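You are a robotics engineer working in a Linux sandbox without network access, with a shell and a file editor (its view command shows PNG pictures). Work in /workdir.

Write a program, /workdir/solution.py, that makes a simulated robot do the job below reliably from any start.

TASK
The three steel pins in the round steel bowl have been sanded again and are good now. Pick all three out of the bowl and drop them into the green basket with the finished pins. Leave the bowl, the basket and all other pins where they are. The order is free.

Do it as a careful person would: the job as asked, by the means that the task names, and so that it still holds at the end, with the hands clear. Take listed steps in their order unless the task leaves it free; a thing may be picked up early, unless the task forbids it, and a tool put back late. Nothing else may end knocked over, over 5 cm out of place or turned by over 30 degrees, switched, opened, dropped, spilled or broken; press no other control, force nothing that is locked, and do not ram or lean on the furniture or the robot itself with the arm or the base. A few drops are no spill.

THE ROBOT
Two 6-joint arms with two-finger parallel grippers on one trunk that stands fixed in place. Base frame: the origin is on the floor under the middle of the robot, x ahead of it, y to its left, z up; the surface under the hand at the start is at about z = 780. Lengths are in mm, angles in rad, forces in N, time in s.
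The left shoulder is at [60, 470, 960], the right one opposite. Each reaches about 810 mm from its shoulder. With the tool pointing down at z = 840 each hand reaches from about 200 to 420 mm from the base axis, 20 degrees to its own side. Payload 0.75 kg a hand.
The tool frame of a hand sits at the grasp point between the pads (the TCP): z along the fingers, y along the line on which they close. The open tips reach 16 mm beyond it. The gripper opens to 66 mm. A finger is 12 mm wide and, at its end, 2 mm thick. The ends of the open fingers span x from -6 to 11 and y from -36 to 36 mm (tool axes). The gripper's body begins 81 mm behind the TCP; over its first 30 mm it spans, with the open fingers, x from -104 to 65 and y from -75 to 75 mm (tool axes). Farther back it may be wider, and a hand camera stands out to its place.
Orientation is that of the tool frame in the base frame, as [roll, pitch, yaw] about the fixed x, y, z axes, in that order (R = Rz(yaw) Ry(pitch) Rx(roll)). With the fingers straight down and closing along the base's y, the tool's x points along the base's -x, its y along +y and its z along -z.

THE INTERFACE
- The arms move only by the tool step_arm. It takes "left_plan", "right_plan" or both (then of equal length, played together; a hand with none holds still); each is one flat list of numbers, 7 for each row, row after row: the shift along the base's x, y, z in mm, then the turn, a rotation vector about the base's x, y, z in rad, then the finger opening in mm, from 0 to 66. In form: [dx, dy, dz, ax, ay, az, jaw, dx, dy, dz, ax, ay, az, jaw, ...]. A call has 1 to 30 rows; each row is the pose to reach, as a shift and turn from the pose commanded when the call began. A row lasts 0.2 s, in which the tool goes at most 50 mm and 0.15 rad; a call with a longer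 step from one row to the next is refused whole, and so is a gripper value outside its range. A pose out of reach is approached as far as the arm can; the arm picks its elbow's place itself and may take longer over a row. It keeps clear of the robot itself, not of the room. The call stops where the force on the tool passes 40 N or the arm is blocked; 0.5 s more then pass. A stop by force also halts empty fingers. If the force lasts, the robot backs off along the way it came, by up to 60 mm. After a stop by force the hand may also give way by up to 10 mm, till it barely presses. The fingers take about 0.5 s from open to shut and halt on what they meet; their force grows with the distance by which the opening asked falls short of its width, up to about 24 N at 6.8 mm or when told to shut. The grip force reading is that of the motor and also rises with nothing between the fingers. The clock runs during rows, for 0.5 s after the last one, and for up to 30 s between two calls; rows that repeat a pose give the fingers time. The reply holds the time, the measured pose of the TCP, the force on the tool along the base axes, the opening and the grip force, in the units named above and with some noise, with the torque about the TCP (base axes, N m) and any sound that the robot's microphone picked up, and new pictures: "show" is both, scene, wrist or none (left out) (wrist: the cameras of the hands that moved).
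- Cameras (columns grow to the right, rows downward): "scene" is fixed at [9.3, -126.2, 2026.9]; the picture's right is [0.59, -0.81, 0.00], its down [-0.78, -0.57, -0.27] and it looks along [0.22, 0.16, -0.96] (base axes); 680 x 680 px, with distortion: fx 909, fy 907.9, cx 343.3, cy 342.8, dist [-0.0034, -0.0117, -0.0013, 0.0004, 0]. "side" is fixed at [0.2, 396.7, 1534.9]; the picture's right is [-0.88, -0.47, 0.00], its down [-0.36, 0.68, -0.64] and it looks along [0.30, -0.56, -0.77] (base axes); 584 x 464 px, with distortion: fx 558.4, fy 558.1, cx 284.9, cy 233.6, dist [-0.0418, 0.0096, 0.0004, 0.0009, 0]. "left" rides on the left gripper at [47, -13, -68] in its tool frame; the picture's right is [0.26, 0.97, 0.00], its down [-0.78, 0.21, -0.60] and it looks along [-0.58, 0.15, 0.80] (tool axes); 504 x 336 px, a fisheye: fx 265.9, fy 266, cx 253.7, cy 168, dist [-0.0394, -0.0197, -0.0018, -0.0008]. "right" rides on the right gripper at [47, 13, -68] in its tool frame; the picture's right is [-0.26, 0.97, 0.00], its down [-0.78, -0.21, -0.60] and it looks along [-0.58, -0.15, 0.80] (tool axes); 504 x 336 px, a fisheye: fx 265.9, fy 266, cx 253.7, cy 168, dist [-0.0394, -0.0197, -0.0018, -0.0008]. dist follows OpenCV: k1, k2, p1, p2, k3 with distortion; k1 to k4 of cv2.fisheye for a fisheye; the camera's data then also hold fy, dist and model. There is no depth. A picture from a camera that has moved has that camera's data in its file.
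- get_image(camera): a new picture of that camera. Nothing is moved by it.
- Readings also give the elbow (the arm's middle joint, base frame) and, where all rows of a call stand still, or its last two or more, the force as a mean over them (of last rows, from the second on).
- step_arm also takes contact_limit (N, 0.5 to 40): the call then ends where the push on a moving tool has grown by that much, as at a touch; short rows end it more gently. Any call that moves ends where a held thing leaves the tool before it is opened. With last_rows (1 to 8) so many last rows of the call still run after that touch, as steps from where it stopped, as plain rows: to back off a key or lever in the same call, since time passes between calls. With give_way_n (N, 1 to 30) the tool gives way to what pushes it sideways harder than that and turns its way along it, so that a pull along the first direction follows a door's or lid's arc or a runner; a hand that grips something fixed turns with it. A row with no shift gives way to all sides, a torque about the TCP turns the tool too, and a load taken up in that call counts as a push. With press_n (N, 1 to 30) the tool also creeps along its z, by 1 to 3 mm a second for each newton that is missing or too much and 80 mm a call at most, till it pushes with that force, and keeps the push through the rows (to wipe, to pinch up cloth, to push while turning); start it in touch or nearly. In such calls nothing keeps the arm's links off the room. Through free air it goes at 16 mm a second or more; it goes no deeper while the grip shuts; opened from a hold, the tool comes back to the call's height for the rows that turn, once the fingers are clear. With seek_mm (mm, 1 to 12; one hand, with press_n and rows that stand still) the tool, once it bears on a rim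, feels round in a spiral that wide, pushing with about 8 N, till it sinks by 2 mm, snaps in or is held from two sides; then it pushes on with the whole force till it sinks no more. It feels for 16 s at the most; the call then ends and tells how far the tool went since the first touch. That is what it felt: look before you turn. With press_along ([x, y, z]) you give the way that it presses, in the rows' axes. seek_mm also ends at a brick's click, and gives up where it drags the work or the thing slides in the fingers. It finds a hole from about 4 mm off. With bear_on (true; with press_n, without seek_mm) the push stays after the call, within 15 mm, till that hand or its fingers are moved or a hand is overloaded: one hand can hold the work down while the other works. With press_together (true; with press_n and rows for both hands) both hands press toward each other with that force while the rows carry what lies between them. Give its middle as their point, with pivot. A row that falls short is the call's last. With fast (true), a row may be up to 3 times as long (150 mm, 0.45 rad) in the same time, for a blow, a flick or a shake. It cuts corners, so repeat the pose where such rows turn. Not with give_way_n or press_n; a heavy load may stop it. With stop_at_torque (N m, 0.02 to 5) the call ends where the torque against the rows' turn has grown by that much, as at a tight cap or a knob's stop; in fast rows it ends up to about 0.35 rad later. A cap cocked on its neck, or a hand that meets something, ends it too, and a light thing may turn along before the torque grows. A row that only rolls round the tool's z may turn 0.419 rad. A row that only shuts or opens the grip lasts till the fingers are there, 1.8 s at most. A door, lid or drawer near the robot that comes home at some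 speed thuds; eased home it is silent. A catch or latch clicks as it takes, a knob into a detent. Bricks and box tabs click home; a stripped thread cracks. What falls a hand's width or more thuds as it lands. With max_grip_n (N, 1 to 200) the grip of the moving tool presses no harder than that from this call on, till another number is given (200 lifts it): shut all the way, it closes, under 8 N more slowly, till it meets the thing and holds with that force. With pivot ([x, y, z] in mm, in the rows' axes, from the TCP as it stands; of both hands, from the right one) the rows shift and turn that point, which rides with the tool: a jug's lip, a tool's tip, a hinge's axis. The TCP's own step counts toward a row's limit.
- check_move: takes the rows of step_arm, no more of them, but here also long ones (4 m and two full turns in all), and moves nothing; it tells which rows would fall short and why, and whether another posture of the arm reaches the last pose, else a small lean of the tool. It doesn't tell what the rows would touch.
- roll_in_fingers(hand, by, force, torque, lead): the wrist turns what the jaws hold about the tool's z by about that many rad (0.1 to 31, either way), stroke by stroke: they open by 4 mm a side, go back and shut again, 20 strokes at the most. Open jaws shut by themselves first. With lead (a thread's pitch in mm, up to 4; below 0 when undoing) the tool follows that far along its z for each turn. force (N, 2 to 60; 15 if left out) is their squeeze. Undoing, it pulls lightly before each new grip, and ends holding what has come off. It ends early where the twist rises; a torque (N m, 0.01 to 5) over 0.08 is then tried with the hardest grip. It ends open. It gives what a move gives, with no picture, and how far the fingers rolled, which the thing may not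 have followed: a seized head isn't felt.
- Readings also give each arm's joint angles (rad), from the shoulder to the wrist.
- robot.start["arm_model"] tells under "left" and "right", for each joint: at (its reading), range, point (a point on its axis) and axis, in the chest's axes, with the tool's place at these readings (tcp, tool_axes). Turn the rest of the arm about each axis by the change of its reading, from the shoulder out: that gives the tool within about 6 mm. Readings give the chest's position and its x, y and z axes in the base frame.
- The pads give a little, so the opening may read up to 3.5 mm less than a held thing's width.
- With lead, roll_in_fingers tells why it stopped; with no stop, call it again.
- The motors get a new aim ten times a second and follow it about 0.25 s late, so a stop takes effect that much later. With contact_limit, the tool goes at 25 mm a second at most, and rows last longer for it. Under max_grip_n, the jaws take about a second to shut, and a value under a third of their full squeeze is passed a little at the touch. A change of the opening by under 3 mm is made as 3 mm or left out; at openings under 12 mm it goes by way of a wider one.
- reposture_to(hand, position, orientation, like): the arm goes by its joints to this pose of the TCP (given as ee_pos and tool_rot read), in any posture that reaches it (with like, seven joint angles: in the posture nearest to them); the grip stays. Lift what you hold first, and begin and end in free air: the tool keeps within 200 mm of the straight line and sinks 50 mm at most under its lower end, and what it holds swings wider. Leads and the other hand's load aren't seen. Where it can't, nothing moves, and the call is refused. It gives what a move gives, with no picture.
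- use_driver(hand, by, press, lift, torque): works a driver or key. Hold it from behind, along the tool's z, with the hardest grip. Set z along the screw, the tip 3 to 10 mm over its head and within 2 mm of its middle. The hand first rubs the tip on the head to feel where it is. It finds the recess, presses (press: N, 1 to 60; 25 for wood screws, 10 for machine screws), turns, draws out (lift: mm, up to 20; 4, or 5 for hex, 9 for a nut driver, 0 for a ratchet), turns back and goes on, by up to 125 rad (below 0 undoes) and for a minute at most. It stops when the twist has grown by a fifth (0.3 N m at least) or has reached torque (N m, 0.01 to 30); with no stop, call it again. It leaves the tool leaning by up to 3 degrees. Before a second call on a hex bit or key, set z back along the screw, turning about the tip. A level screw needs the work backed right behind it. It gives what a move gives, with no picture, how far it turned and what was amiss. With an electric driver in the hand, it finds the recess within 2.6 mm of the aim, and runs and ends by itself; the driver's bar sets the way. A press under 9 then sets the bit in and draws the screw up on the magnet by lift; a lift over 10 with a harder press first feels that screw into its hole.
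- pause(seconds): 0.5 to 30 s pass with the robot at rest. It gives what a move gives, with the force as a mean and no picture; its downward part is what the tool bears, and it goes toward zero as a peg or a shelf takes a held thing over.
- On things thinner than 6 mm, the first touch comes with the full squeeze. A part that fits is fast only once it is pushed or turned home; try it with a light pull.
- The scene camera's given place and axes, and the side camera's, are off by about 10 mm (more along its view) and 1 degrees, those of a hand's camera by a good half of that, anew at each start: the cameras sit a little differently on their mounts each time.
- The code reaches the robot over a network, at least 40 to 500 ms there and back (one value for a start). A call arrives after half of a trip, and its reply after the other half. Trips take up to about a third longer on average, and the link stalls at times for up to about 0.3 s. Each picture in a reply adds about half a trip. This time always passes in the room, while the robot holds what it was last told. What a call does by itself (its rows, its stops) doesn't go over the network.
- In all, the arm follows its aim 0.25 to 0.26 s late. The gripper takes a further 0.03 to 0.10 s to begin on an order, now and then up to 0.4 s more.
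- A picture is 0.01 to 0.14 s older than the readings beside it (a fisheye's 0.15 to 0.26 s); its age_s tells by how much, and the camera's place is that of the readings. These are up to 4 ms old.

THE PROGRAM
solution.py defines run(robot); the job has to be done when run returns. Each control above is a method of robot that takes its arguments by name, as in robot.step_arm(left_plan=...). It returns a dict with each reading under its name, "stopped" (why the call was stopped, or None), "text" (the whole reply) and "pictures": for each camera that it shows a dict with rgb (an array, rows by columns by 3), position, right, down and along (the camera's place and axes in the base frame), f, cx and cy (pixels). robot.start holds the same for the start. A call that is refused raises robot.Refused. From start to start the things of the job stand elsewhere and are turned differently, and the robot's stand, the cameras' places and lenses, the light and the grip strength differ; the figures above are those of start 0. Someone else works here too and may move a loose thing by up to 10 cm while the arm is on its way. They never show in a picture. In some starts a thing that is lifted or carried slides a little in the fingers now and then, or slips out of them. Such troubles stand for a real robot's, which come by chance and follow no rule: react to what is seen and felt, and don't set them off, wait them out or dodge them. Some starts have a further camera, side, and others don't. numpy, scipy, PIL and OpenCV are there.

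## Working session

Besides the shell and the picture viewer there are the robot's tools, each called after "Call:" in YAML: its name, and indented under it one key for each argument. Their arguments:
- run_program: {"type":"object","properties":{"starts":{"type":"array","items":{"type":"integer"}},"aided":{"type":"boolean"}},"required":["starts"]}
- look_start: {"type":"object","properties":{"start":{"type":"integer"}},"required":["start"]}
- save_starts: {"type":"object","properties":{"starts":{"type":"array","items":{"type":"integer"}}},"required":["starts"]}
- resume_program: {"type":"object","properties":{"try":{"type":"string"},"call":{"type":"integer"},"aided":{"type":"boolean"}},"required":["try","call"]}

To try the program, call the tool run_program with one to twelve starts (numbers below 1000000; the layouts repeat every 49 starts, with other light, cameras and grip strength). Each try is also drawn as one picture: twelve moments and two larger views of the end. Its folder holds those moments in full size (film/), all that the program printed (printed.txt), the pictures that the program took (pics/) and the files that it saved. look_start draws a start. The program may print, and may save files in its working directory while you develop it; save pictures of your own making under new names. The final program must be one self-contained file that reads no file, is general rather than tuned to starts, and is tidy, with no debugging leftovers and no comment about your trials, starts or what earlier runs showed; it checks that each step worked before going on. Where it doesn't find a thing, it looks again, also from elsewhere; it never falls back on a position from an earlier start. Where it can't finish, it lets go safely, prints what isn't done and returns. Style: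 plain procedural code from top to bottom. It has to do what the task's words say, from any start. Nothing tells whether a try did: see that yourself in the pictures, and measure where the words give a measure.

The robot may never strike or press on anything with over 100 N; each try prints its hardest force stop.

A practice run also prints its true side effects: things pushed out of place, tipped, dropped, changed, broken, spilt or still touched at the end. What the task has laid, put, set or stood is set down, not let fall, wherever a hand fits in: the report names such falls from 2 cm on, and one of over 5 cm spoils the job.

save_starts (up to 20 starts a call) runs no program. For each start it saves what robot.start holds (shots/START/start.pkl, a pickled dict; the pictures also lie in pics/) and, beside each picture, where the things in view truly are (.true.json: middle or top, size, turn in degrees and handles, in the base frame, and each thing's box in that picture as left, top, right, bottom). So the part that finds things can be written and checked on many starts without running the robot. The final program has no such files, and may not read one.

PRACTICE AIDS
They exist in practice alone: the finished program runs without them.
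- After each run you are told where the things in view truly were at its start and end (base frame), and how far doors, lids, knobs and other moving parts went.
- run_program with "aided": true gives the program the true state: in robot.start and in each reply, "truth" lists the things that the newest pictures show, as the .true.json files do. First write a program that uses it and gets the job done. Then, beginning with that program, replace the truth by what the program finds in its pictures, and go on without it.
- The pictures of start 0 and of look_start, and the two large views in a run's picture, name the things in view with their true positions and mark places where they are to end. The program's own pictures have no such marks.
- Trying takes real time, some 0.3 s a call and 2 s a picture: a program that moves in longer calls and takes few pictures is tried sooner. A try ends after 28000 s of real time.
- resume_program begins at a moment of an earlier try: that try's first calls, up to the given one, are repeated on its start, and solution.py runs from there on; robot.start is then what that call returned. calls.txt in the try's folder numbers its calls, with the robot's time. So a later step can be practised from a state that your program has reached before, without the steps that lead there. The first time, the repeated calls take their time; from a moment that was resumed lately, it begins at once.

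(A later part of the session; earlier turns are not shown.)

Call:
run_program:
  starts: [0,1,2,4,5,6,7,8]

```text
start 0: the program ran to its end; ended at 117 s after 83 calls; force stops 0; side effects: none; picture: runs/006_start0/film.png
truly, at the start (base frame, mm): rejected pin middle [296.0, -102.0, 788.0], turned -82.0 degrees; green basket middle [371.0, 129.0, 817.0], turned 87.0 degrees; rejected pin middle [310.0, -107.0, 788.0], turned 95.0 degrees; rejected pin middle [324.0, -105.0, 788.0], turned -96.0 degrees; finished pin middle [351.0, 96.0, 787.0], turned 91.0 degrees; finished pin middle [366.0, 152.0, 787.0], turned 34.0 degrees; finished pin middle [379.0, 105.0, 787.0], turned 167.0 degrees; finished pin middle [387.0, 175.0, 787.0], turned -169.0 degrees; rough pin middle [389.0, -259.0, 795.0], turned -165.0 degrees; rough pin middle [393.0, -268.0, 796.0], turned -170.0 degrees; rough pin middle [415.0, -245.0, 800.0], turned -138.0 degrees; rough pin middle [357.0, -257.0, 788.0], turned -153.0 degrees; rough pin middle [403.0, -234.0, 793.0], turned 30.0 degrees; rough pin middle [409.0, -258.0, 793.0], turned -72.0 degrees; rough pin middle [422.0, -258.0, 797.0], turned -93.0 degrees; rough pin middle [352.0, -241.0, 784.0], turned 62.0 degrees
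truly, at the end (base frame, mm): rejected pin middle [246.0, 75.0, 787.0], turned -110.0 degrees; green basket middle [371.0, 129.0, 817.0], turned 87.0 degrees; rejected pin middle [285.0, 75.0, 787.0], turned 66.0 degrees; rejected pin middle [267.0, 73.0, 787.0], turned -113.0 degrees; on-off key middle [289.0, 469.0, 817.0], slid to -0.0 (shut 0.0, open 2.0); tare key middle [282.0, 505.0, 817.0], slid to -0.0 (shut 0.0, open 2.0); sanding sponge middle [305.0, -372.0, 793.0]; parts scale middle [342.0, 537.0, 802.0], turned -80.0 degrees; rough pin middle [390.0, -381.0, 784.0], turned 125.0 degrees; rough pin middle [371.0, -343.0, 784.0], turned 83.0 degrees; rough pin middle [388.0, -365.0, 784.0], turned -47.0 degrees; rough pin middle [393.0, -353.0, 784.0], turned 128.0 degrees; rough pin middle [429.0, -435.0, 784.0], turned 35.0 degrees; rough pin middle [418.0, -379.0, 784.0], turned 59.0 degrees; rough pin middle [415.0, -368.0, 784.0], turned 47.0 degrees; rough pin middle [412.0, -344.0, 784.0], turned 80.0 degrees
truly, parts that move: on-off key slides from 0 (shut) to 2 (open) mm: -0 at the start, -0 to -0 on the way, -0 at the end; tare key slides from 0 (shut) to 2 (open) mm: -0 at the start, -0 to -0 on the way, -0 at the end

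start 1: the program ran to its end; ended at 114 s after 84 calls; force stops 0; side effects: none; picture: runs/006_start1/film.png
truly, at the start (base frame, mm): rejected pin middle [346.0, -52.0, 788.0], turned -82.0 degrees; green basket middle [479.0, 239.0, 817.0], turned 4.0 degrees; rejected pin middle [360.0, -57.0, 788.0], turned 95.0 degrees; rejected pin middle [374.0, -55.0, 788.0], turned -96.0 degrees; steel bowl middle [360.0, -55.0, 809.0], turned -90.0 degrees; rough pin middle [416.0, -125.0, 784.0], turned -156.0 degrees; rough pin middle [402.0, -191.0, 784.0], turned 62.0 degrees; rough pin middle [407.0, -207.0, 788.0], turned -153.0 degrees; rough pin middle [410.0, -219.0, 784.0], turned -146.0 degrees; rough pin middle [439.0, -209.0, 795.0], turned -165.0 degrees; rough pin middle [426.0, -204.0, 784.0], turned -32.0 degrees; rough pin middle [453.0, -184.0, 793.0], turned 30.0 degrees; rough pin middle [438.0, -186.0, 784.0], turned -9.0 degrees; rough pin middle [452.0, -162.0, 784.0], turned 36.0 degrees; rough pin middle [442.0, -218.0, 796.0], turned -170.0 degrees; rough pin middle [431.0, -220.0, 787.0], turned 20.0 degrees
truly, at the end (base frame, mm): rejected pin middle [431.0, 116.0, 787.0], turned -124.0 degrees; green basket middle [479.0, 239.0, 817.0], turned 4.0 degrees; rejected pin middle [430.0, 137.0, 787.0], turned 57.0 degrees; rejected pin middle [449.0, 117.0, 787.0], turned -126.0 degrees; on-off key middle [339.0, 519.0, 817.0], slid to -0.0 (shut 0.0, open 2.0); tare key middle [332.0, 555.0, 817.0], slid to -0.0 (shut 0.0, open 2.0); sanding sponge middle [355.0, -322.0, 793.0]; parts scale middle [392.0, 587.0, 802.0], turned -80.0 degrees; pink rag middle [408.0, -590.0, 783.0], its own corners [[355.0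, -546.0, 781.0], [353.0, -551.0, 783.0], [354.0, -553.0, 784.0], [356.0, -548.0, 787.0]], 27% lying open; rough pin middle [440.0, -331.0, 784.0], turned 125.0 degrees; rough pin middle [438.0, -315.0, 784.0], turned -47.0 degrees; rough pin middle [421.0, -293.0, 784.0], turned 83.0 degrees; rough pin middle [479.0, -385.0, 784.0], turned 35.0 degrees; rough pin middle [443.0, -303.0, 784.0], turned 128.0 degrees; rough pin middle [468.0, -330.0, 784.0], turned 59.0 degrees; rough pin middle [465.0, -318.0, 784.0], turned 47.0 degrees
truly, parts that move: on-off key slides from 0 (shut) to 2 (open) mm: -0 at the start, -0 to -0 on the way, -0 at the end; tare key slides from 0 (shut) to 2 (open) mm: -0 at the start, -0 to -0 on the way, -0 at the end

start 2: the program ran to its end; ended at 170 s after 91 calls; force stops 0; side effects: none; picture: runs/006_start2/film.png
truly, at the start (base frame, mm): rejected pin middle [346.0, -52.0, 788.0], turned -82.0 degrees; green basket middle [552.0, 164.0, 817.0], turned -90.0 degrees; rejected pin middle [360.0, -57.0, 788.0], turned 95.0 degrees; rejected pin middle [374.0, -55.0, 788.0], turned -96.0 degrees; steel bowl middle [360.0, -55.0, 809.0], turned -90.0 degrees; rough pin middle [416.0, -125.0, 784.0], turned -156.0 degrees; rough pin middle [402.0, -191.0, 784.0], turned 62.0 degrees; rough pin middle [407.0, -207.0, 788.0], turned -153.0 degrees; rough pin middle [410.0, -219.0, 784.0], turned -146.0 degrees; rough pin middle [439.0, -209.0, 795.0], turned -165.0 degrees; rough pin middle [426.0, -204.0, 784.0], turned -32.0 degrees; rough pin middle [438.0, -186.0, 784.0], turned -9.0 degrees; rough pin middle [453.0, -184.0, 793.0], turned 30.0 degrees; rough pin middle [442.0, -218.0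, 796.0], turned -170.0 degrees; rough pin middle [452.0, -162.0, 784.0], turned 36.0 degrees; rough pin middle [431.0, -220.0, 787.0], turned 20.0 degrees
truly, at the end (base frame, mm): rejected pin middle [428.0, 112.0, 787.0], turned -124.0 degrees; green basket middle [552.0, 164.0, 817.0], turned -90.0 degrees; rejected pin middle [429.0, 135.0, 787.0], turned 57.0 degrees; rejected pin middle [447.0, 112.0, 787.0], turned -126.0 degrees; on-off key middle [339.0, 519.0, 817.0], slid to -0.0 (shut 0.0, open 2.0); tare key middle [332.0, 555.0, 817.0], slid to -0.0 (shut 0.0, open 2.0); sanding sponge middle [355.0, -322.0, 793.0]; parts scale middle [392.0, 587.0, 802.0], turned -80.0 degrees; pink rag middle [408.0, -590.0, 783.0], its own corners [[355.0, -546.0, 781.0], [353.0, -551.0, 783.0], [354.0, -553.0, 784.0], [356.0, -548.0, 787.0]], 27% lying open; rough pin middle [440.0, -331.0, 784.0], turned 125.0 degrees; rough pin middle [438.0, -315.0, 784.0], turned -47.0 degrees; rough pin middle [421.0, -293.0, 784.0], turned 83.0 degrees; rough pin middle [479.0, -385.0, 784.0], turned 35.0 degrees; rough pin middle [443.0, -303.0, 784.0], turned 128.0 degrees; rough pin middle [468.0, -330.0, 784.0], turned 59.0 degrees; rough pin middle [465.0, -318.0, 784.0], turned 47.0 degrees
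truly, parts that move: on-off key slides from 0 (shut) to 2 (open) mm: -0 at the start, -0 to -0 on the way, -0 at the end; tare key slides from 0 (shut) to 2 (open) mm: -0 at the start, -0 to -0 on the way, -0 at the end

start 4: the program ran to its end; ended at 116 s after 85 calls; force stops 0; side effects: none; picture: runs/006_start4/film.png
truly, at the start (base frame, mm): rejected pin middle [296.0, -152.0, 788.0], turned -82.0 degrees; green basket middle [420.0, 71.0, 817.0], turned -94.0 degrees; rejected pin middle [310.0, -157.0, 788.0], turned 95.0 degrees; rejected pin middle [324.0, -155.0, 788.0], turned -96.0 degrees; finished pin middle [403.0, 25.0, 787.0], turned 10.0 degrees; finished pin middle [412.0, 96.0, 787.0], turned -14.0 degrees; finished pin middle [425.0, 48.0, 787.0], turned -147.0 degrees; finished pin middle [440.0, 104.0, 787.0], turned -90.0 degrees; rough pin middle [455.0, -394.0, 791.0], turned -66.0 degrees; rough pin middle [425.0, -380.0, 791.0], turned 178.0 degrees; rough pin middle [483.0, -364.0, 798.0], turned -58.0 degrees; rough pin middle [495.0, -366.0, 800.0], turned -110.0 degrees; rough pin middle [425.0, -353.0, 791.0], turned -148.0 degrees; rough pin middle [415.0, -418.0, 784.0], turned 47.0 degrees; rough pin middle [448.0, -356.0, 790.0], turned 52.0 degrees; rough pin middle [435.0, -430.0, 784.0], turned 98.0 degrees
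truly, at the end (base frame, mm): rejected pin middle [296.0, 14.0, 787.0], turned -120.0 degrees; green basket middle [420.0, 71.0, 817.0], turned -94.0 degrees; rejected pin middle [333.0, 14.0, 787.0], turned 59.0 degrees; rejected pin middle [311.0, 11.0, 787.0], turned -119.0 degrees; tare key middle [282.0, 455.0, 817.0], slid to -0.0 (shut 0.0, open 2.0); on-off key middle [289.0, 419.0, 817.0], slid to -0.0 (shut 0.0, open 2.0); sanding sponge middle [305.0, -422.0, 793.0]; parts scale middle [342.0, 487.0, 802.0], turned -80.0 degrees; rough pin middle [371.0, -393.0, 784.0], turned 83.0 degrees; rough pin middle [388.0, -415.0, 784.0], turned -47.0 degrees; rough pin middle [390.0, -431.0, 784.0], turned 125.0 degrees; rough pin middle [393.0, -403.0, 784.0], turned 128.0 degrees; rough pin middle [398.0, -379.0, 784.0], turned -161.0 degrees; rough pin middle [389.0, -360.0, 784.0], turned -79.0 degrees; rough pin middle [415.0, -418.0, 784.0], turned 47.0 degrees; rough pin middle [377.0, -339.0, 784.0], turned 9.0 degrees
truly, parts that move: tare key slides from 0 (shut) to 2 (open) mm: -0 at the start, -0 to -0 on the way, -0 at the end; on-off key slides from 0 (shut) to 2 (open) mm: -0 at the start, -0 to -0 on the way, -0 at the end

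start 5: the program ran to its end; ended at 113 s after 85 calls; force stops 0; side effects: none; picture: runs/006_start5/film.png
truly, at the start (base frame, mm): rejected pin middle [296.0, -102.0, 788.0], turned -82.0 degrees; green basket middle [462.0, 121.0, 817.0], turned 90.0 degrees; rejected pin middle [310.0, -107.0, 788.0], turned 95.0 degrees; rejected pin middle [324.0, -105.0, 788.0], turned -96.0 degrees; steel bowl middle [310.0, -105.0, 809.0], turned -90.0 degrees; rough pin middle [366.0, -175.0, 784.0], turned -156.0 degrees; finished pin middle [444.0, 87.0, 787.0], turned 94.0 degrees; rough pin middle [352.0, -241.0, 784.0], turned 62.0 degrees; rough pin middle [403.0, -234.0, 793.0], turned 30.0 degrees; rough pin middle [402.0, -212.0, 784.0], turned 36.0 degrees; rough pin middle [415.0, -246.0, 800.0], turned -138.0 degrees; rough pin middle [357.0, -257.0, 788.0], turned -153.0 degrees; rough pin middle [389.0, -259.0, 795.0], turned -165.0 degrees; rough pin middle [443.0, -202.0, 797.0], turned 99.0 degrees; rough pin middle [388.0, -236.0, 784.0], turned -9.0 degrees; rough pin middle [412.0, -241.0, 792.0], turned 56.0 degrees
truly, at the end (base frame, mm): rejected pin middle [343.0, 73.0, 787.0], turned -120.0 degrees; green basket middle [462.0, 121.0, 817.0], turned 90.0 degrees; rejected pin middle [344.0, 94.0, 787.0], turned 61.0 degrees; rejected pin middle [361.0, 69.0, 787.0], turned -121.0 degrees; on-off key middle [289.0, 469.0, 817.0], slid to -0.0 (shut 0.0, open 2.0); tare key middle [282.0, 505.0, 817.0], slid to -0.0 (shut 0.0, open 2.0); sanding sponge middle [305.0, -372.0, 793.0]; parts scale middle [342.0, 537.0, 802.0], turned -80.0 degrees; rough pin middle [390.0, -381.0, 784.0], turned 125.0 degrees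; rough pin middle [388.0, -365.0, 784.0], turned -47.0 degrees; rough pin middle [371.0, -343.0, 784.0], turned 83.0 degrees; rough pin middle [393.0, -353.0, 784.0], turned 128.0 degrees; rough pin middle [429.0, -435.0, 784.0], turned 35.0 degrees; rough pin middle [418.0, -380.0, 784.0], turned 59.0 degrees; rough pin middle [415.0, -368.0, 784.0], turned 47.0 degrees; rough pin middle [412.0, -344.0, 784.0], turned 80.0 degrees
truly, parts that move: on-off key slides from 0 (shut) to 2 (open) mm: -0 at the start, -0 to -0 on the way, -0 at the end; tare key slides from 0 (shut) to 2 (open) mm: -0 at the start, -0 to -0 on the way, -0 at the end

start 6: the program ran to its end; ended at 114 s after 82 calls; force stops 0; side effects: none; picture: runs/006_start6/film.png
truly, at the start (base frame, mm): rejected pin middle [296.0, -152.0, 788.0], turned -82.0 degrees; green basket middle [481.0, 90.0, 817.0], turned 77.0 degrees; rejected pin middle [310.0, -157.0, 788.0], turned 95.0 degrees; rejected pin middle [324.0, -155.0, 788.0], turned -96.0 degrees; steel bowl middle [310.0, -155.0, 809.0], turned -90.0 degrees; rough pin middle [366.0, -225.0, 784.0], turned -156.0 degrees; finished pin middle [456.0, 61.0, 787.0], turned 81.0 degrees; rough pin middle [352.0, -291.0, 784.0], turned 62.0 degrees; rough pin middle [357.0, -307.0, 788.0], turned -153.0 degrees; rough pin middle [403.0, -284.0, 793.0], turned 30.0 degrees; rough pin middle [389.0, -309.0, 795.0], turned -165.0 degrees; rough pin middle [415.0, -296.0, 800.0], turned -138.0 degrees; rough pin middle [402.0, -262.0, 784.0], turned 36.0 degrees; open pin bag middle [558.0, -169.0, 881.0]; rough pin middle [388.0, -286.0, 784.0], turned -9.0 degrees; rough pin middle [392.0, -318.0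, 796.0], turned -170.0 degrees
truly, at the end (base frame, mm): rejected pin middle [350.0, 60.0, 787.0], turned -119.0 degrees; green basket middle [481.0, 90.0, 817.0], turned 77.0 degrees; rejected pin middle [389.0, 52.0, 787.0], turned 58.0 degrees; rejected pin middle [369.0, 54.0, 787.0], turned -121.0 degrees; tare key middle [282.0, 455.0, 817.0], slid to -0.0 (shut 0.0, open 2.0); on-off key middle [289.0, 419.0, 817.0], slid to -0.0 (shut 0.0, open 2.0); sanding sponge middle [305.0, -422.0, 793.0]; parts scale middle [342.0, 487.0, 802.0], turned -80.0 degrees; rough pin middle [371.0, -393.0, 784.0], turned 83.0 degrees; rough pin middle [388.0, -415.0, 784.0], turned -47.0 degrees; rough pin middle [390.0, -431.0, 784.0], turned 125.0 degrees; rough pin middle [393.0, -403.0, 784.0], turned 128.0 degrees; rough pin middle [398.0, -379.0, 784.0], turned -161.0 degrees; rough pin middle [389.0, -360.0, 784.0], turned -79.0 degrees; rough pin middle [415.0, -418.0, 784.0], turned 47.0 degrees; rough pin middle [418.0, -430.0, 784.0], turned 59.0 degrees
truly, parts that move: tare key slides from 0 (shut) to 2 (open) mm: -0 at the start, -0 to -0 on the way, -0 at the end; on-off key slides from 0 (shut) to 2 (open) mm: -0 at the start, -0 to -0 on the way, -0 at the end

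start 7: the program ran to its end; ended at 130 s after 82 calls; force stops 0; side effects: none; picture: runs/006_start7/film.png
truly, at the start (base frame, mm): rejected pin middle [346.0, -102.0, 788.0], turned -82.0 degrees; green basket middle [408.0, 231.0, 817.0], turned -98.0 degrees; rejected pin middle [360.0, -107.0, 788.0], turned 95.0 degrees; rejected pin middle [374.0, -105.0, 788.0], turned -96.0 degrees; steel bowl middle [360.0, -105.0, 809.0], turned -90.0 degrees; finished pin middle [387.0, 187.0, 787.0], turned 5.0 degrees; rough pin middle [416.0, -175.0, 784.0], turned -156.0 degrees; finished pin middle [411.0, 208.0, 787.0], turned -152.0 degrees; rough pin middle [402.0, -241.0, 784.0], turned 62.0 degrees; rough pin middle [407.0, -257.0, 788.0], turned -153.0 degrees; rough pin middle [453.0, -234.0, 793.0], turned 30.0 degrees; rough pin middle [439.0, -259.0, 795.0], turned -165.0 degrees; rough pin middle [438.0, -236.0, 784.0], turned -9.0 degrees; rough pin middle [452.0, -212.0, 784.0], turned 36.0 degrees; finished pin middle [402.0, 256.0, 787.0], turned -18.0 degrees; rough pin middle [426.0, -254.0, 784.0], turned -32.0 degrees
truly, at the end (base frame, mm): rejected pin middle [274.0, 190.0, 787.0], turned -112.0 degrees; green basket middle [408.0, 231.0, 817.0], turned -98.0 degrees; rejected pin middle [294.0, 189.0, 787.0], turned 67.0 degrees; rejected pin middle [313.0, 188.0, 787.0], turned -115.0 degrees; on-off key middle [339.0, 469.0, 817.0], slid to -0.0 (shut 0.0, open 2.0); tare key middle [332.0, 505.0, 817.0], slid to -0.0 (shut 0.0, open 2.0); sanding sponge middle [355.0, -372.0, 793.0]; parts scale middle [392.0, 537.0, 802.0], turned -80.0 degrees; rough pin middle [421.0, -343.0, 784.0], turned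 83.0 degrees; rough pin middle [440.0, -381.0, 784.0], turned 125.0 degrees; rough pin middle [438.0, -365.0, 784.0], turned -47.0 degrees; rough pin middle [443.0, -353.0, 784.0], turned 128.0 degrees; rough pin middle [468.0, -379.0, 784.0], turned 59.0 degrees; rough pin middle [479.0, -435.0, 784.0], turned 35.0 degrees; rough pin middle [465.0, -368.0, 784.0], turned 47.0 degrees; rough pin middle [448.0, -329.0, 784.0], turned -161.0 degrees
truly, parts that move: on-off key slides from 0 (shut) to 2 (open) mm: -0 at the start, -0 to -0 on the way, -0 at the end; tare key slides from 0 (shut) to 2 (open) mm: -0 at the start, -0 to -0 on the way, -0 at the end

start 8: the program ran to its end; ended at 126 s after 89 calls; force stops 0; side effects: none; picture: runs/006_start8/film.png
truly, at the start (base frame, mm): rejected pin middle [296.0, -102.0, 788.0], turned -82.0 degrees; green basket middle [393.0, 179.0, 817.0], turned 92.0 degrees; rejected pin middle [310.0, -107.0, 788.0], turned 95.0 degrees; rejected pin middle [324.0, -105.0, 788.0], turned -96.0 degrees; finished pin middle [376.0, 144.0, 787.0], turned 96.0 degrees; finished pin middle [403.0, 155.0, 787.0], turned 172.0 degrees; finished pin middle [386.0, 201.0, 787.0], turned 39.0 degrees; steel bowl middle [310.0, -105.0, 809.0], turned -90.0 degrees; finished pin middle [405.0, 226.0, 787.0], turned -165.0 degrees; rough pin middle [366.0, -175.0, 784.0], turned -156.0 degrees; rough pin middle [352.0, -241.0, 784.0], turned 62.0 degrees; rough pin middle [357.0, -257.0, 788.0], turned -153.0 degrees; rough pin middle [389.0, -259.0, 795.0], turned -165.0 degrees; rough pin middle [403.0, -234.0, 793.0], turned 30.0 degrees; rough pin middle [415.0, -245.0, 800.0], turned -138.0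 degrees; rough pin middle [393.0, -268.0, 796.0], turned -170.0 degrees
truly, at the end (base frame, mm): rejected pin middle [275.0, 116.0, 787.0], turned -111.0 degrees; green basket middle [393.0, 179.0, 817.0], turned 92.0 degrees; rejected pin middle [314.0, 116.0, 787.0], turned 66.0 degrees; rejected pin middle [293.0, 112.0, 787.0], turned -112.0 degrees; on-off key middle [289.0, 469.0, 817.0], slid to -0.0 (shut 0.0, open 2.0); tare key middle [282.0, 505.0, 817.0], slid to -0.0 (shut 0.0, open 2.0); sanding sponge middle [305.0, -372.0, 793.0]; parts scale middle [342.0, 537.0, 802.0], turned -80.0 degrees; rough pin middle [390.0, -381.0, 784.0], turned 125.0 degrees; rough pin middle [371.0, -343.0, 784.0], turned 83.0 degrees; rough pin middle [388.0, -365.0, 784.0], turned -47.0 degrees; rough pin middle [393.0, -353.0, 784.0], turned 128.0 degrees; rough pin middle [429.0, -435.0, 784.0], turned 35.0 degrees; rough pin middle [418.0, -379.0, 784.0], turned 59.0 degrees; rough pin middle [415.0, -368.0, 784.0], turned 47.0 degrees; rough pin middle [412.0, -344.0, 784.0], turned 80.0 degrees
truly, parts that move: on-off key slides from 0 (shut) to 2 (open) mm: -0 at the start, -0 to -0 on the way, -0 at the end; tare key slides from 0 (shut) to 2 (open) mm: -0 at the start, -0 to -0 on the way, -0 at the end
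```

```bash
cd /workdir; grep -h "!!" runs/006_*/notes.txt | cut -c1-250 | head -30; for s in 0 1 2 4 5 6 7 8; do echo == $s; grep -E " (pins|lean|shut|side|lower|lifted) " runs/006_start$s/notes.txt | cut -c1-170; done
```

```text
== 0
#15 t22 lean [-0.8 -0.8 -2.6] [311.0 -106.8 833.6] 0.48 240
#17 t24 pins [311.3 -106.7 833.4] (([-14.5 2.5], 97.76, 0.91), ([13.9 -0.5], 82.66, 0.84), ([0.5 -3.0], 96.00, 0.68))
#27 t37 shut 5.20 1.04 15.00 3.75
#28 t39 lifted 5.20 23.06
#32 t45 lower True None 5.20 [249.1 76.8 807.1] [247.8 72.2 804.6] 0.00
#33 t46 side [247.8 72.3 804.6] (-6.70, -20.70, 1.80)
#38 t54 pins [308.1 -106.5 833.2] (([14.5 -0.0], 83.83, 0.91), ([0.5 -2.5], 96.30, 0.88))
#48 t67 shut 5.20 1.42 15.00 3.75
#49 t68 lifted 5.20 20.96
#53 t75 lower True None 5.20 [269.2 75.6 807.1] [268.3 71.8 805.8] 1.00
#54 t76 side [268.2 71.8 805.6] (-5.10, -14.50, 1.40)
#59 t84 pins [305.1 -105.7 833.2] (([-1.5 -3.0], 96.00, 0.91))
#70 t97 shut 5.20 1.31 18.00 6.90
#71 t99 lifted 5.20 22.22
#75 t105 lower True None 5.20 [289.0 74.4 809.1] [286.3 72.8 806.5] 3.00
#76 t106 side [286.2 73.1 806.4] (-6.60, -16.50, 1.90)
#81 t114 pins [301.3 -105.8 833.2] ()
== 1
#15 t22 lean [-4.9 -1.8 -0.3] [356.7 -49.4 837.9] 0.44 240
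#17 t25 pins [358.0 -49.0 839.7] (([-14.0 2.5], 96.83, 0.86), ([14.0 -1.0], 83.85, 0.83), ([0.5 -3.0], 91.74, 0.62))
#27 t38 shut 5.10 1.05 15.00 3.75
#28 t40 lifted 5.10 15.11
#32 t46 lower True None 5.10 [431.9 122.4 847.4] [431.5 119.0 848.6] 31.00
#33 t46 side [431.4 119.0 848.1] (2.20, 3.40, 5.30)
#38 t54 pins [355.2 -49.3 839.7] (([17.0 -1.4], 80.09, 0.85), ([3.0 -2.5], 97.04, 0.78))
#48 t66 shut 5.10 0.84 15.00 3.21
#49 t67 lifted 5.10 13.70
#53 t73 lower True None 5.10 [451.5 124.0 849.4] [449.5 119.8 849.6] 35.00
#55 t75 side [449.3 119.4 848.0] (-12.10, -18.00, 1.10)
#60 t82 pins [352.0 -48.6 839.6] (([1.0 -2.5], 95.65, 0.83))
#71 t95 shut 5.10 1.38 18.00 6.90
#72 t97 lifted 5.10 16.82
#76 t103 lower True None 5.10 [430.4 142.3 849.4] [429.4 136.5 846.1] 36.00
#77 t104 side [429.5 136.7 846.0] (-5.40, -7.40, 4.70)
#82 t111 pins [347.0 -48.0 839.7] ()
== 2
#15 t31 lean [-2.4 -3.1 -0.3] [358.4 -53.9 838.1] 0.29 246
#17 t34 pins [359.5 -53.5 838.9] (([-14.0 2.0], 97.64, 0.86), ([13.5 -1.0], 82.79, 0.73), ([0.5 -3.0], 94.34, 0.60))
#27 t52 shut 5.00 0.30 15.00 3.75
#28 t54 lifted 5.00 16.05
#32 t62 lower True None 5.00 [430.0 113.1 847.6] [429.3 108.7 847.2] 31.00
#34 t65 side [428.7 108.8 844.7] (-14.50, -21.70, 0.90)
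#39 t74 pins [355.7 -53.8 838.8] (([16.5 -1.0], 82.05, 0.79), ([2.5 -2.5], 96.00, 0.65))
#49 t92 shut 5.00 0.08 15.00 3.75
#50 t94 lifted 5.00 15.15
#54 t101 lower True None 5.00 [449.8 112.9 847.6] [448.7 109.3 849.0] 34.00
#55 t102 side [448.7 109.2 848.5] (0.20, -0.30, 4.50)
#60 t112 pins [351.7 -54.4 838.7] (([3.5 -2.9], 96.86, 0.78))
#73 t134 shut 5.00 0.62 18.00 6.90
#74 t136 lifted 5.00 15.65
#78 t144 lower True None 5.00 [429.9 133.3 849.6] [429.1 129.5 851.4] 36.00
#79 t145 side [429.3 129.2 850.6] (-2.60, -4.40, 3.60)
#84 t155 pins [345.9 -55.8 838.8] (([18.1 -28.5], 35.91, 0.27))
#89 t165 pins [348.2 -59.2 839.4] ()
== 4
#15 t21 lean [-1.3 -1.4 -2.3] [309.2 -154.6 837.1] 0.30 254
#17 t23 pins [309.5 -154.1 837.3] (([-14.5 2.5], 98.58, 0.91), ([13.8 -0.0], 81.57, 0.86), ([0.5 -2.3], 96.82, 0.77))
#27 t36 shut 5.20 1.03 15.00 3.75
#28 t38 lifted 5.20 22.75
#32 t44 lower True None 5.20 [294.2 19.4 810.6] [293.8 17.5 814.2] 0.00
#34 t46 side [293.4 17.3 810.7] (2.10, 2.70, 5.10)
#39 t54 pins [308.8 -153.7 837.5] (([14.0 -0.1], 82.29, 0.86), ([2.5 -2.5], 100.00, 0.78))
#49 t66 shut 5.20 0.58 15.00 1.95
#50 t68 lifted 5.20 21.62
#54 t74 lower True None 5.20 [314.1 17.8 810.6] [313.0 16.0 814.1] 0.00
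#56 t76 side [312.8 15.7 808.8] (1.70, 2.40, 5.20)
#61 t83 pins [306.0 -153.1 837.4] (([-8.0 -3.0], 91.94, 0.93))
#71 t96 shut 5.20 0.92 18.00 6.90
#72 t97 lifted 5.20 22.46
#76 t103 lower True None 5.20 [333.9 16.3 810.6] [332.8 14.6 813.8] 0.00
#78 t105 side [332.8 14.5 810.1] (2.20, 4.70, 5.00)
#83 t112 pins [299.2 -155.5 837.3] ()
== 5
#15 t21 lean [-3.1 -4.4 3.8] [308.5 -106.1 838.3] 0.37 216
#17 t24 pins [310.4 -104.8 839.0] (([-14.5 2.0], 97.67, 0.84), ([13.5 -1.5], 80.55, 0.68), ([-0.0 -3.3], 93.54, 0.61))
#28 t37 shut 5.00 1.00 15.00 3.75
#29 t39 lifted 5.00 21.05
#33 t45 lower True None 5.00 [344.9 72.8 823.8] [342.0 69.2 823.2] 9.00
#34 t46 side [342.1 69.4 823.2] (-11.70, -20.10, 0.90)
#39 t53 pins [307.0 -104.9 839.0] (([0.0 -3.5], 91.58, 0.86), ([16.0 -2.5], 79.57, 0.85))
#49 t65 shut 5.00 0.76 16.50 4.59
#50 t66 lifted 5.00 18.74
#54 t72 lower True None 5.00 [365.3 72.6 817.8] [364.0 70.8 818.7] 11.00
#55 t73 side [363.8 70.5 817.5] (-13.00, -20.30, 1.20)
#60 t80 pins [303.1 -104.1 839.0] (([3.0 -3.0], 96.17, 0.78))
#72 t94 shut 5.00 0.80 18.00 6.90
#73 t96 lifted 5.00 21.05
#77 t102 lower True None 5.00 [345.3 92.8 825.8] [343.9 91.3 824.8] 13.00
#78 t102 side [343.9 91.6 824.8] (-15.00, -25.80, -0.20)
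#83 t110 pins [297.3 -105.5 838.9] ()
== 6
#15 t21 lean [-1.3 0.1 -2.2] [308.9 -151.4 835.5] 0.48 244
#17 t23 pins [308.9 -151.6 835.2] (([-14.4 2.5], 96.84, 0.88), ([13.5 -1.0], 83.49, 0.84), ([0.5 -2.5], 92.07, 0.63))
#27 t37 shut 5.10 0.99 15.00 3.75
#28 t38 lifted 5.10 21.44
#32 t45 lower True None 5.10 [348.8 66.4 817.0] [347.1 62.8 816.9] 7.00
#33 t45 side [346.9 62.7 816.2] (-7.30, -13.70, 3.00)
#38 t53 pins [304.0 -153.8 835.6] (([14.5 -2.0], 83.95, 0.88), ([1.0 -3.0], 91.60, 0.72))
#48 t66 shut 5.10 0.81 15.00 3.39
#49 t67 lifted 5.10 21.35
#53 t73 lower True None 5.10 [368.5 62.4 813.0] [365.8 56.7 810.6] 9.00
#54 t74 side [366.0 56.9 810.6] (-11.70, -18.50, 3.80)
#59 t82 pins [298.1 -155.6 835.5] (([4.0 -2.0], 100.74, 0.81))
#69 t94 shut 5.10 0.56 18.00 6.90
#70 t96 lifted 5.10 22.39
#74 t102 lower True None 5.10 [388.0 58.3 815.0] [386.6 55.3 815.7] 10.00
#75 t103 side [386.6 55.4 815.4] (1.60, 0.80, 5.50)
#80 t111 pins [291.0 -159.6 835.3] ()
== 7
#15 t24 lean [-1.5 -3.9 1.7] [360.3 -109.3 835.7] 0.41 217
#17 t26 pins [361.6 -108.9 836.3] (([-14.5 2.5], 98.87, 0.93), ([13.9 -0.0], 82.53, 0.92), ([-0.0 -3.0], 95.21, 0.70))
#27 t41 shut 5.20 0.84 15.00 3.75
#28 t43 lifted 5.20 18.08
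#32 t50 lower True None 5.20 [281.2 188.8 845.2] [280.8 184.5 841.2] 32.00
#33 t51 side [280.8 184.7 841.2] (-8.90, -24.60, 1.40)
#38 t60 pins [357.6 -109.6 836.1] (([16.5 -0.5], 84.00, 0.86), ([2.5 -2.2], 98.46, 0.81), ([8.0 -3.5], 100.21, 0.31))
#48 t75 shut 5.20 1.17 15.00 3.15
#49 t77 lifted 5.20 19.11
#53 t84 lower True None 5.20 [301.0 185.9 833.2] [300.9 181.2 830.6] 33.00
#54 t85 side [300.8 181.3 830.5] (-7.50, -20.50, 2.50)
#59 t94 pins [353.7 -110.2 836.3] (([16.5 -0.5], 81.68, 0.84))
#69 t108 shut 5.20 0.73 18.00 6.90
#70 t110 lifted 5.20 16.70
#74 t116 lower True None 5.20 [320.8 183.1 837.2] [320.7 180.5 839.3] 35.00
#75 t118 side [320.5 180.5 838.8] (0.70, 2.10, 5.00)
#80 t127 pins [348.3 -110.7 835.8] ()
== 8
#15 t22 lean [-1.2 0.3 -3.6] [308.8 -100.4 838.0] 0.44 234
#17 t25 pins [308.8 -100.3 837.6] (([-14.5 2.7], 97.02, 0.90), ([13.5 -0.0], 82.26, 0.79), ([-0.5 -2.5], 94.47, 0.56))
#27 t38 shut 5.30 1.24 15.00 3.75
#28 t40 lifted 5.30 21.38
#32 t46 lower True None 5.30 [271.8 124.6 827.5] [271.6 120.6 827.2] 13.00
#33 t47 side [271.6 120.6 826.7] (-1.70, -6.70, 4.10)
#38 t55 pins [306.5 -99.9 837.4] (([14.5 -0.6], 82.55, 0.86), ([1.0 -2.5], 96.66, 0.85))
#55 t75 shut 5.30 1.30 15.00 3.75
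#56 t76 lifted 5.30 20.66
#60 t83 lower True None 5.30 [291.8 124.6 819.5] [291.7 121.1 819.3] 15.00
#61 t84 side [291.7 121.3 819.0] (0.20, 0.80, 4.00)
#66 t92 pins [304.9 -99.8 837.6] (([2.0 -2.5], 97.02, 0.85))
#76 t105 shut 5.30 0.99 18.00 6.90
#77 t107 lifted 5.30 21.23
#81 t114 lower True None 5.30 [311.8 124.6 821.5] [311.4 120.3 821.5] 17.00
#82 t115 side [311.3 120.3 821.3] (-2.40, -4.90, 4.00)
#87 t123 pins [303.1 -99.6 837.7] ()
```

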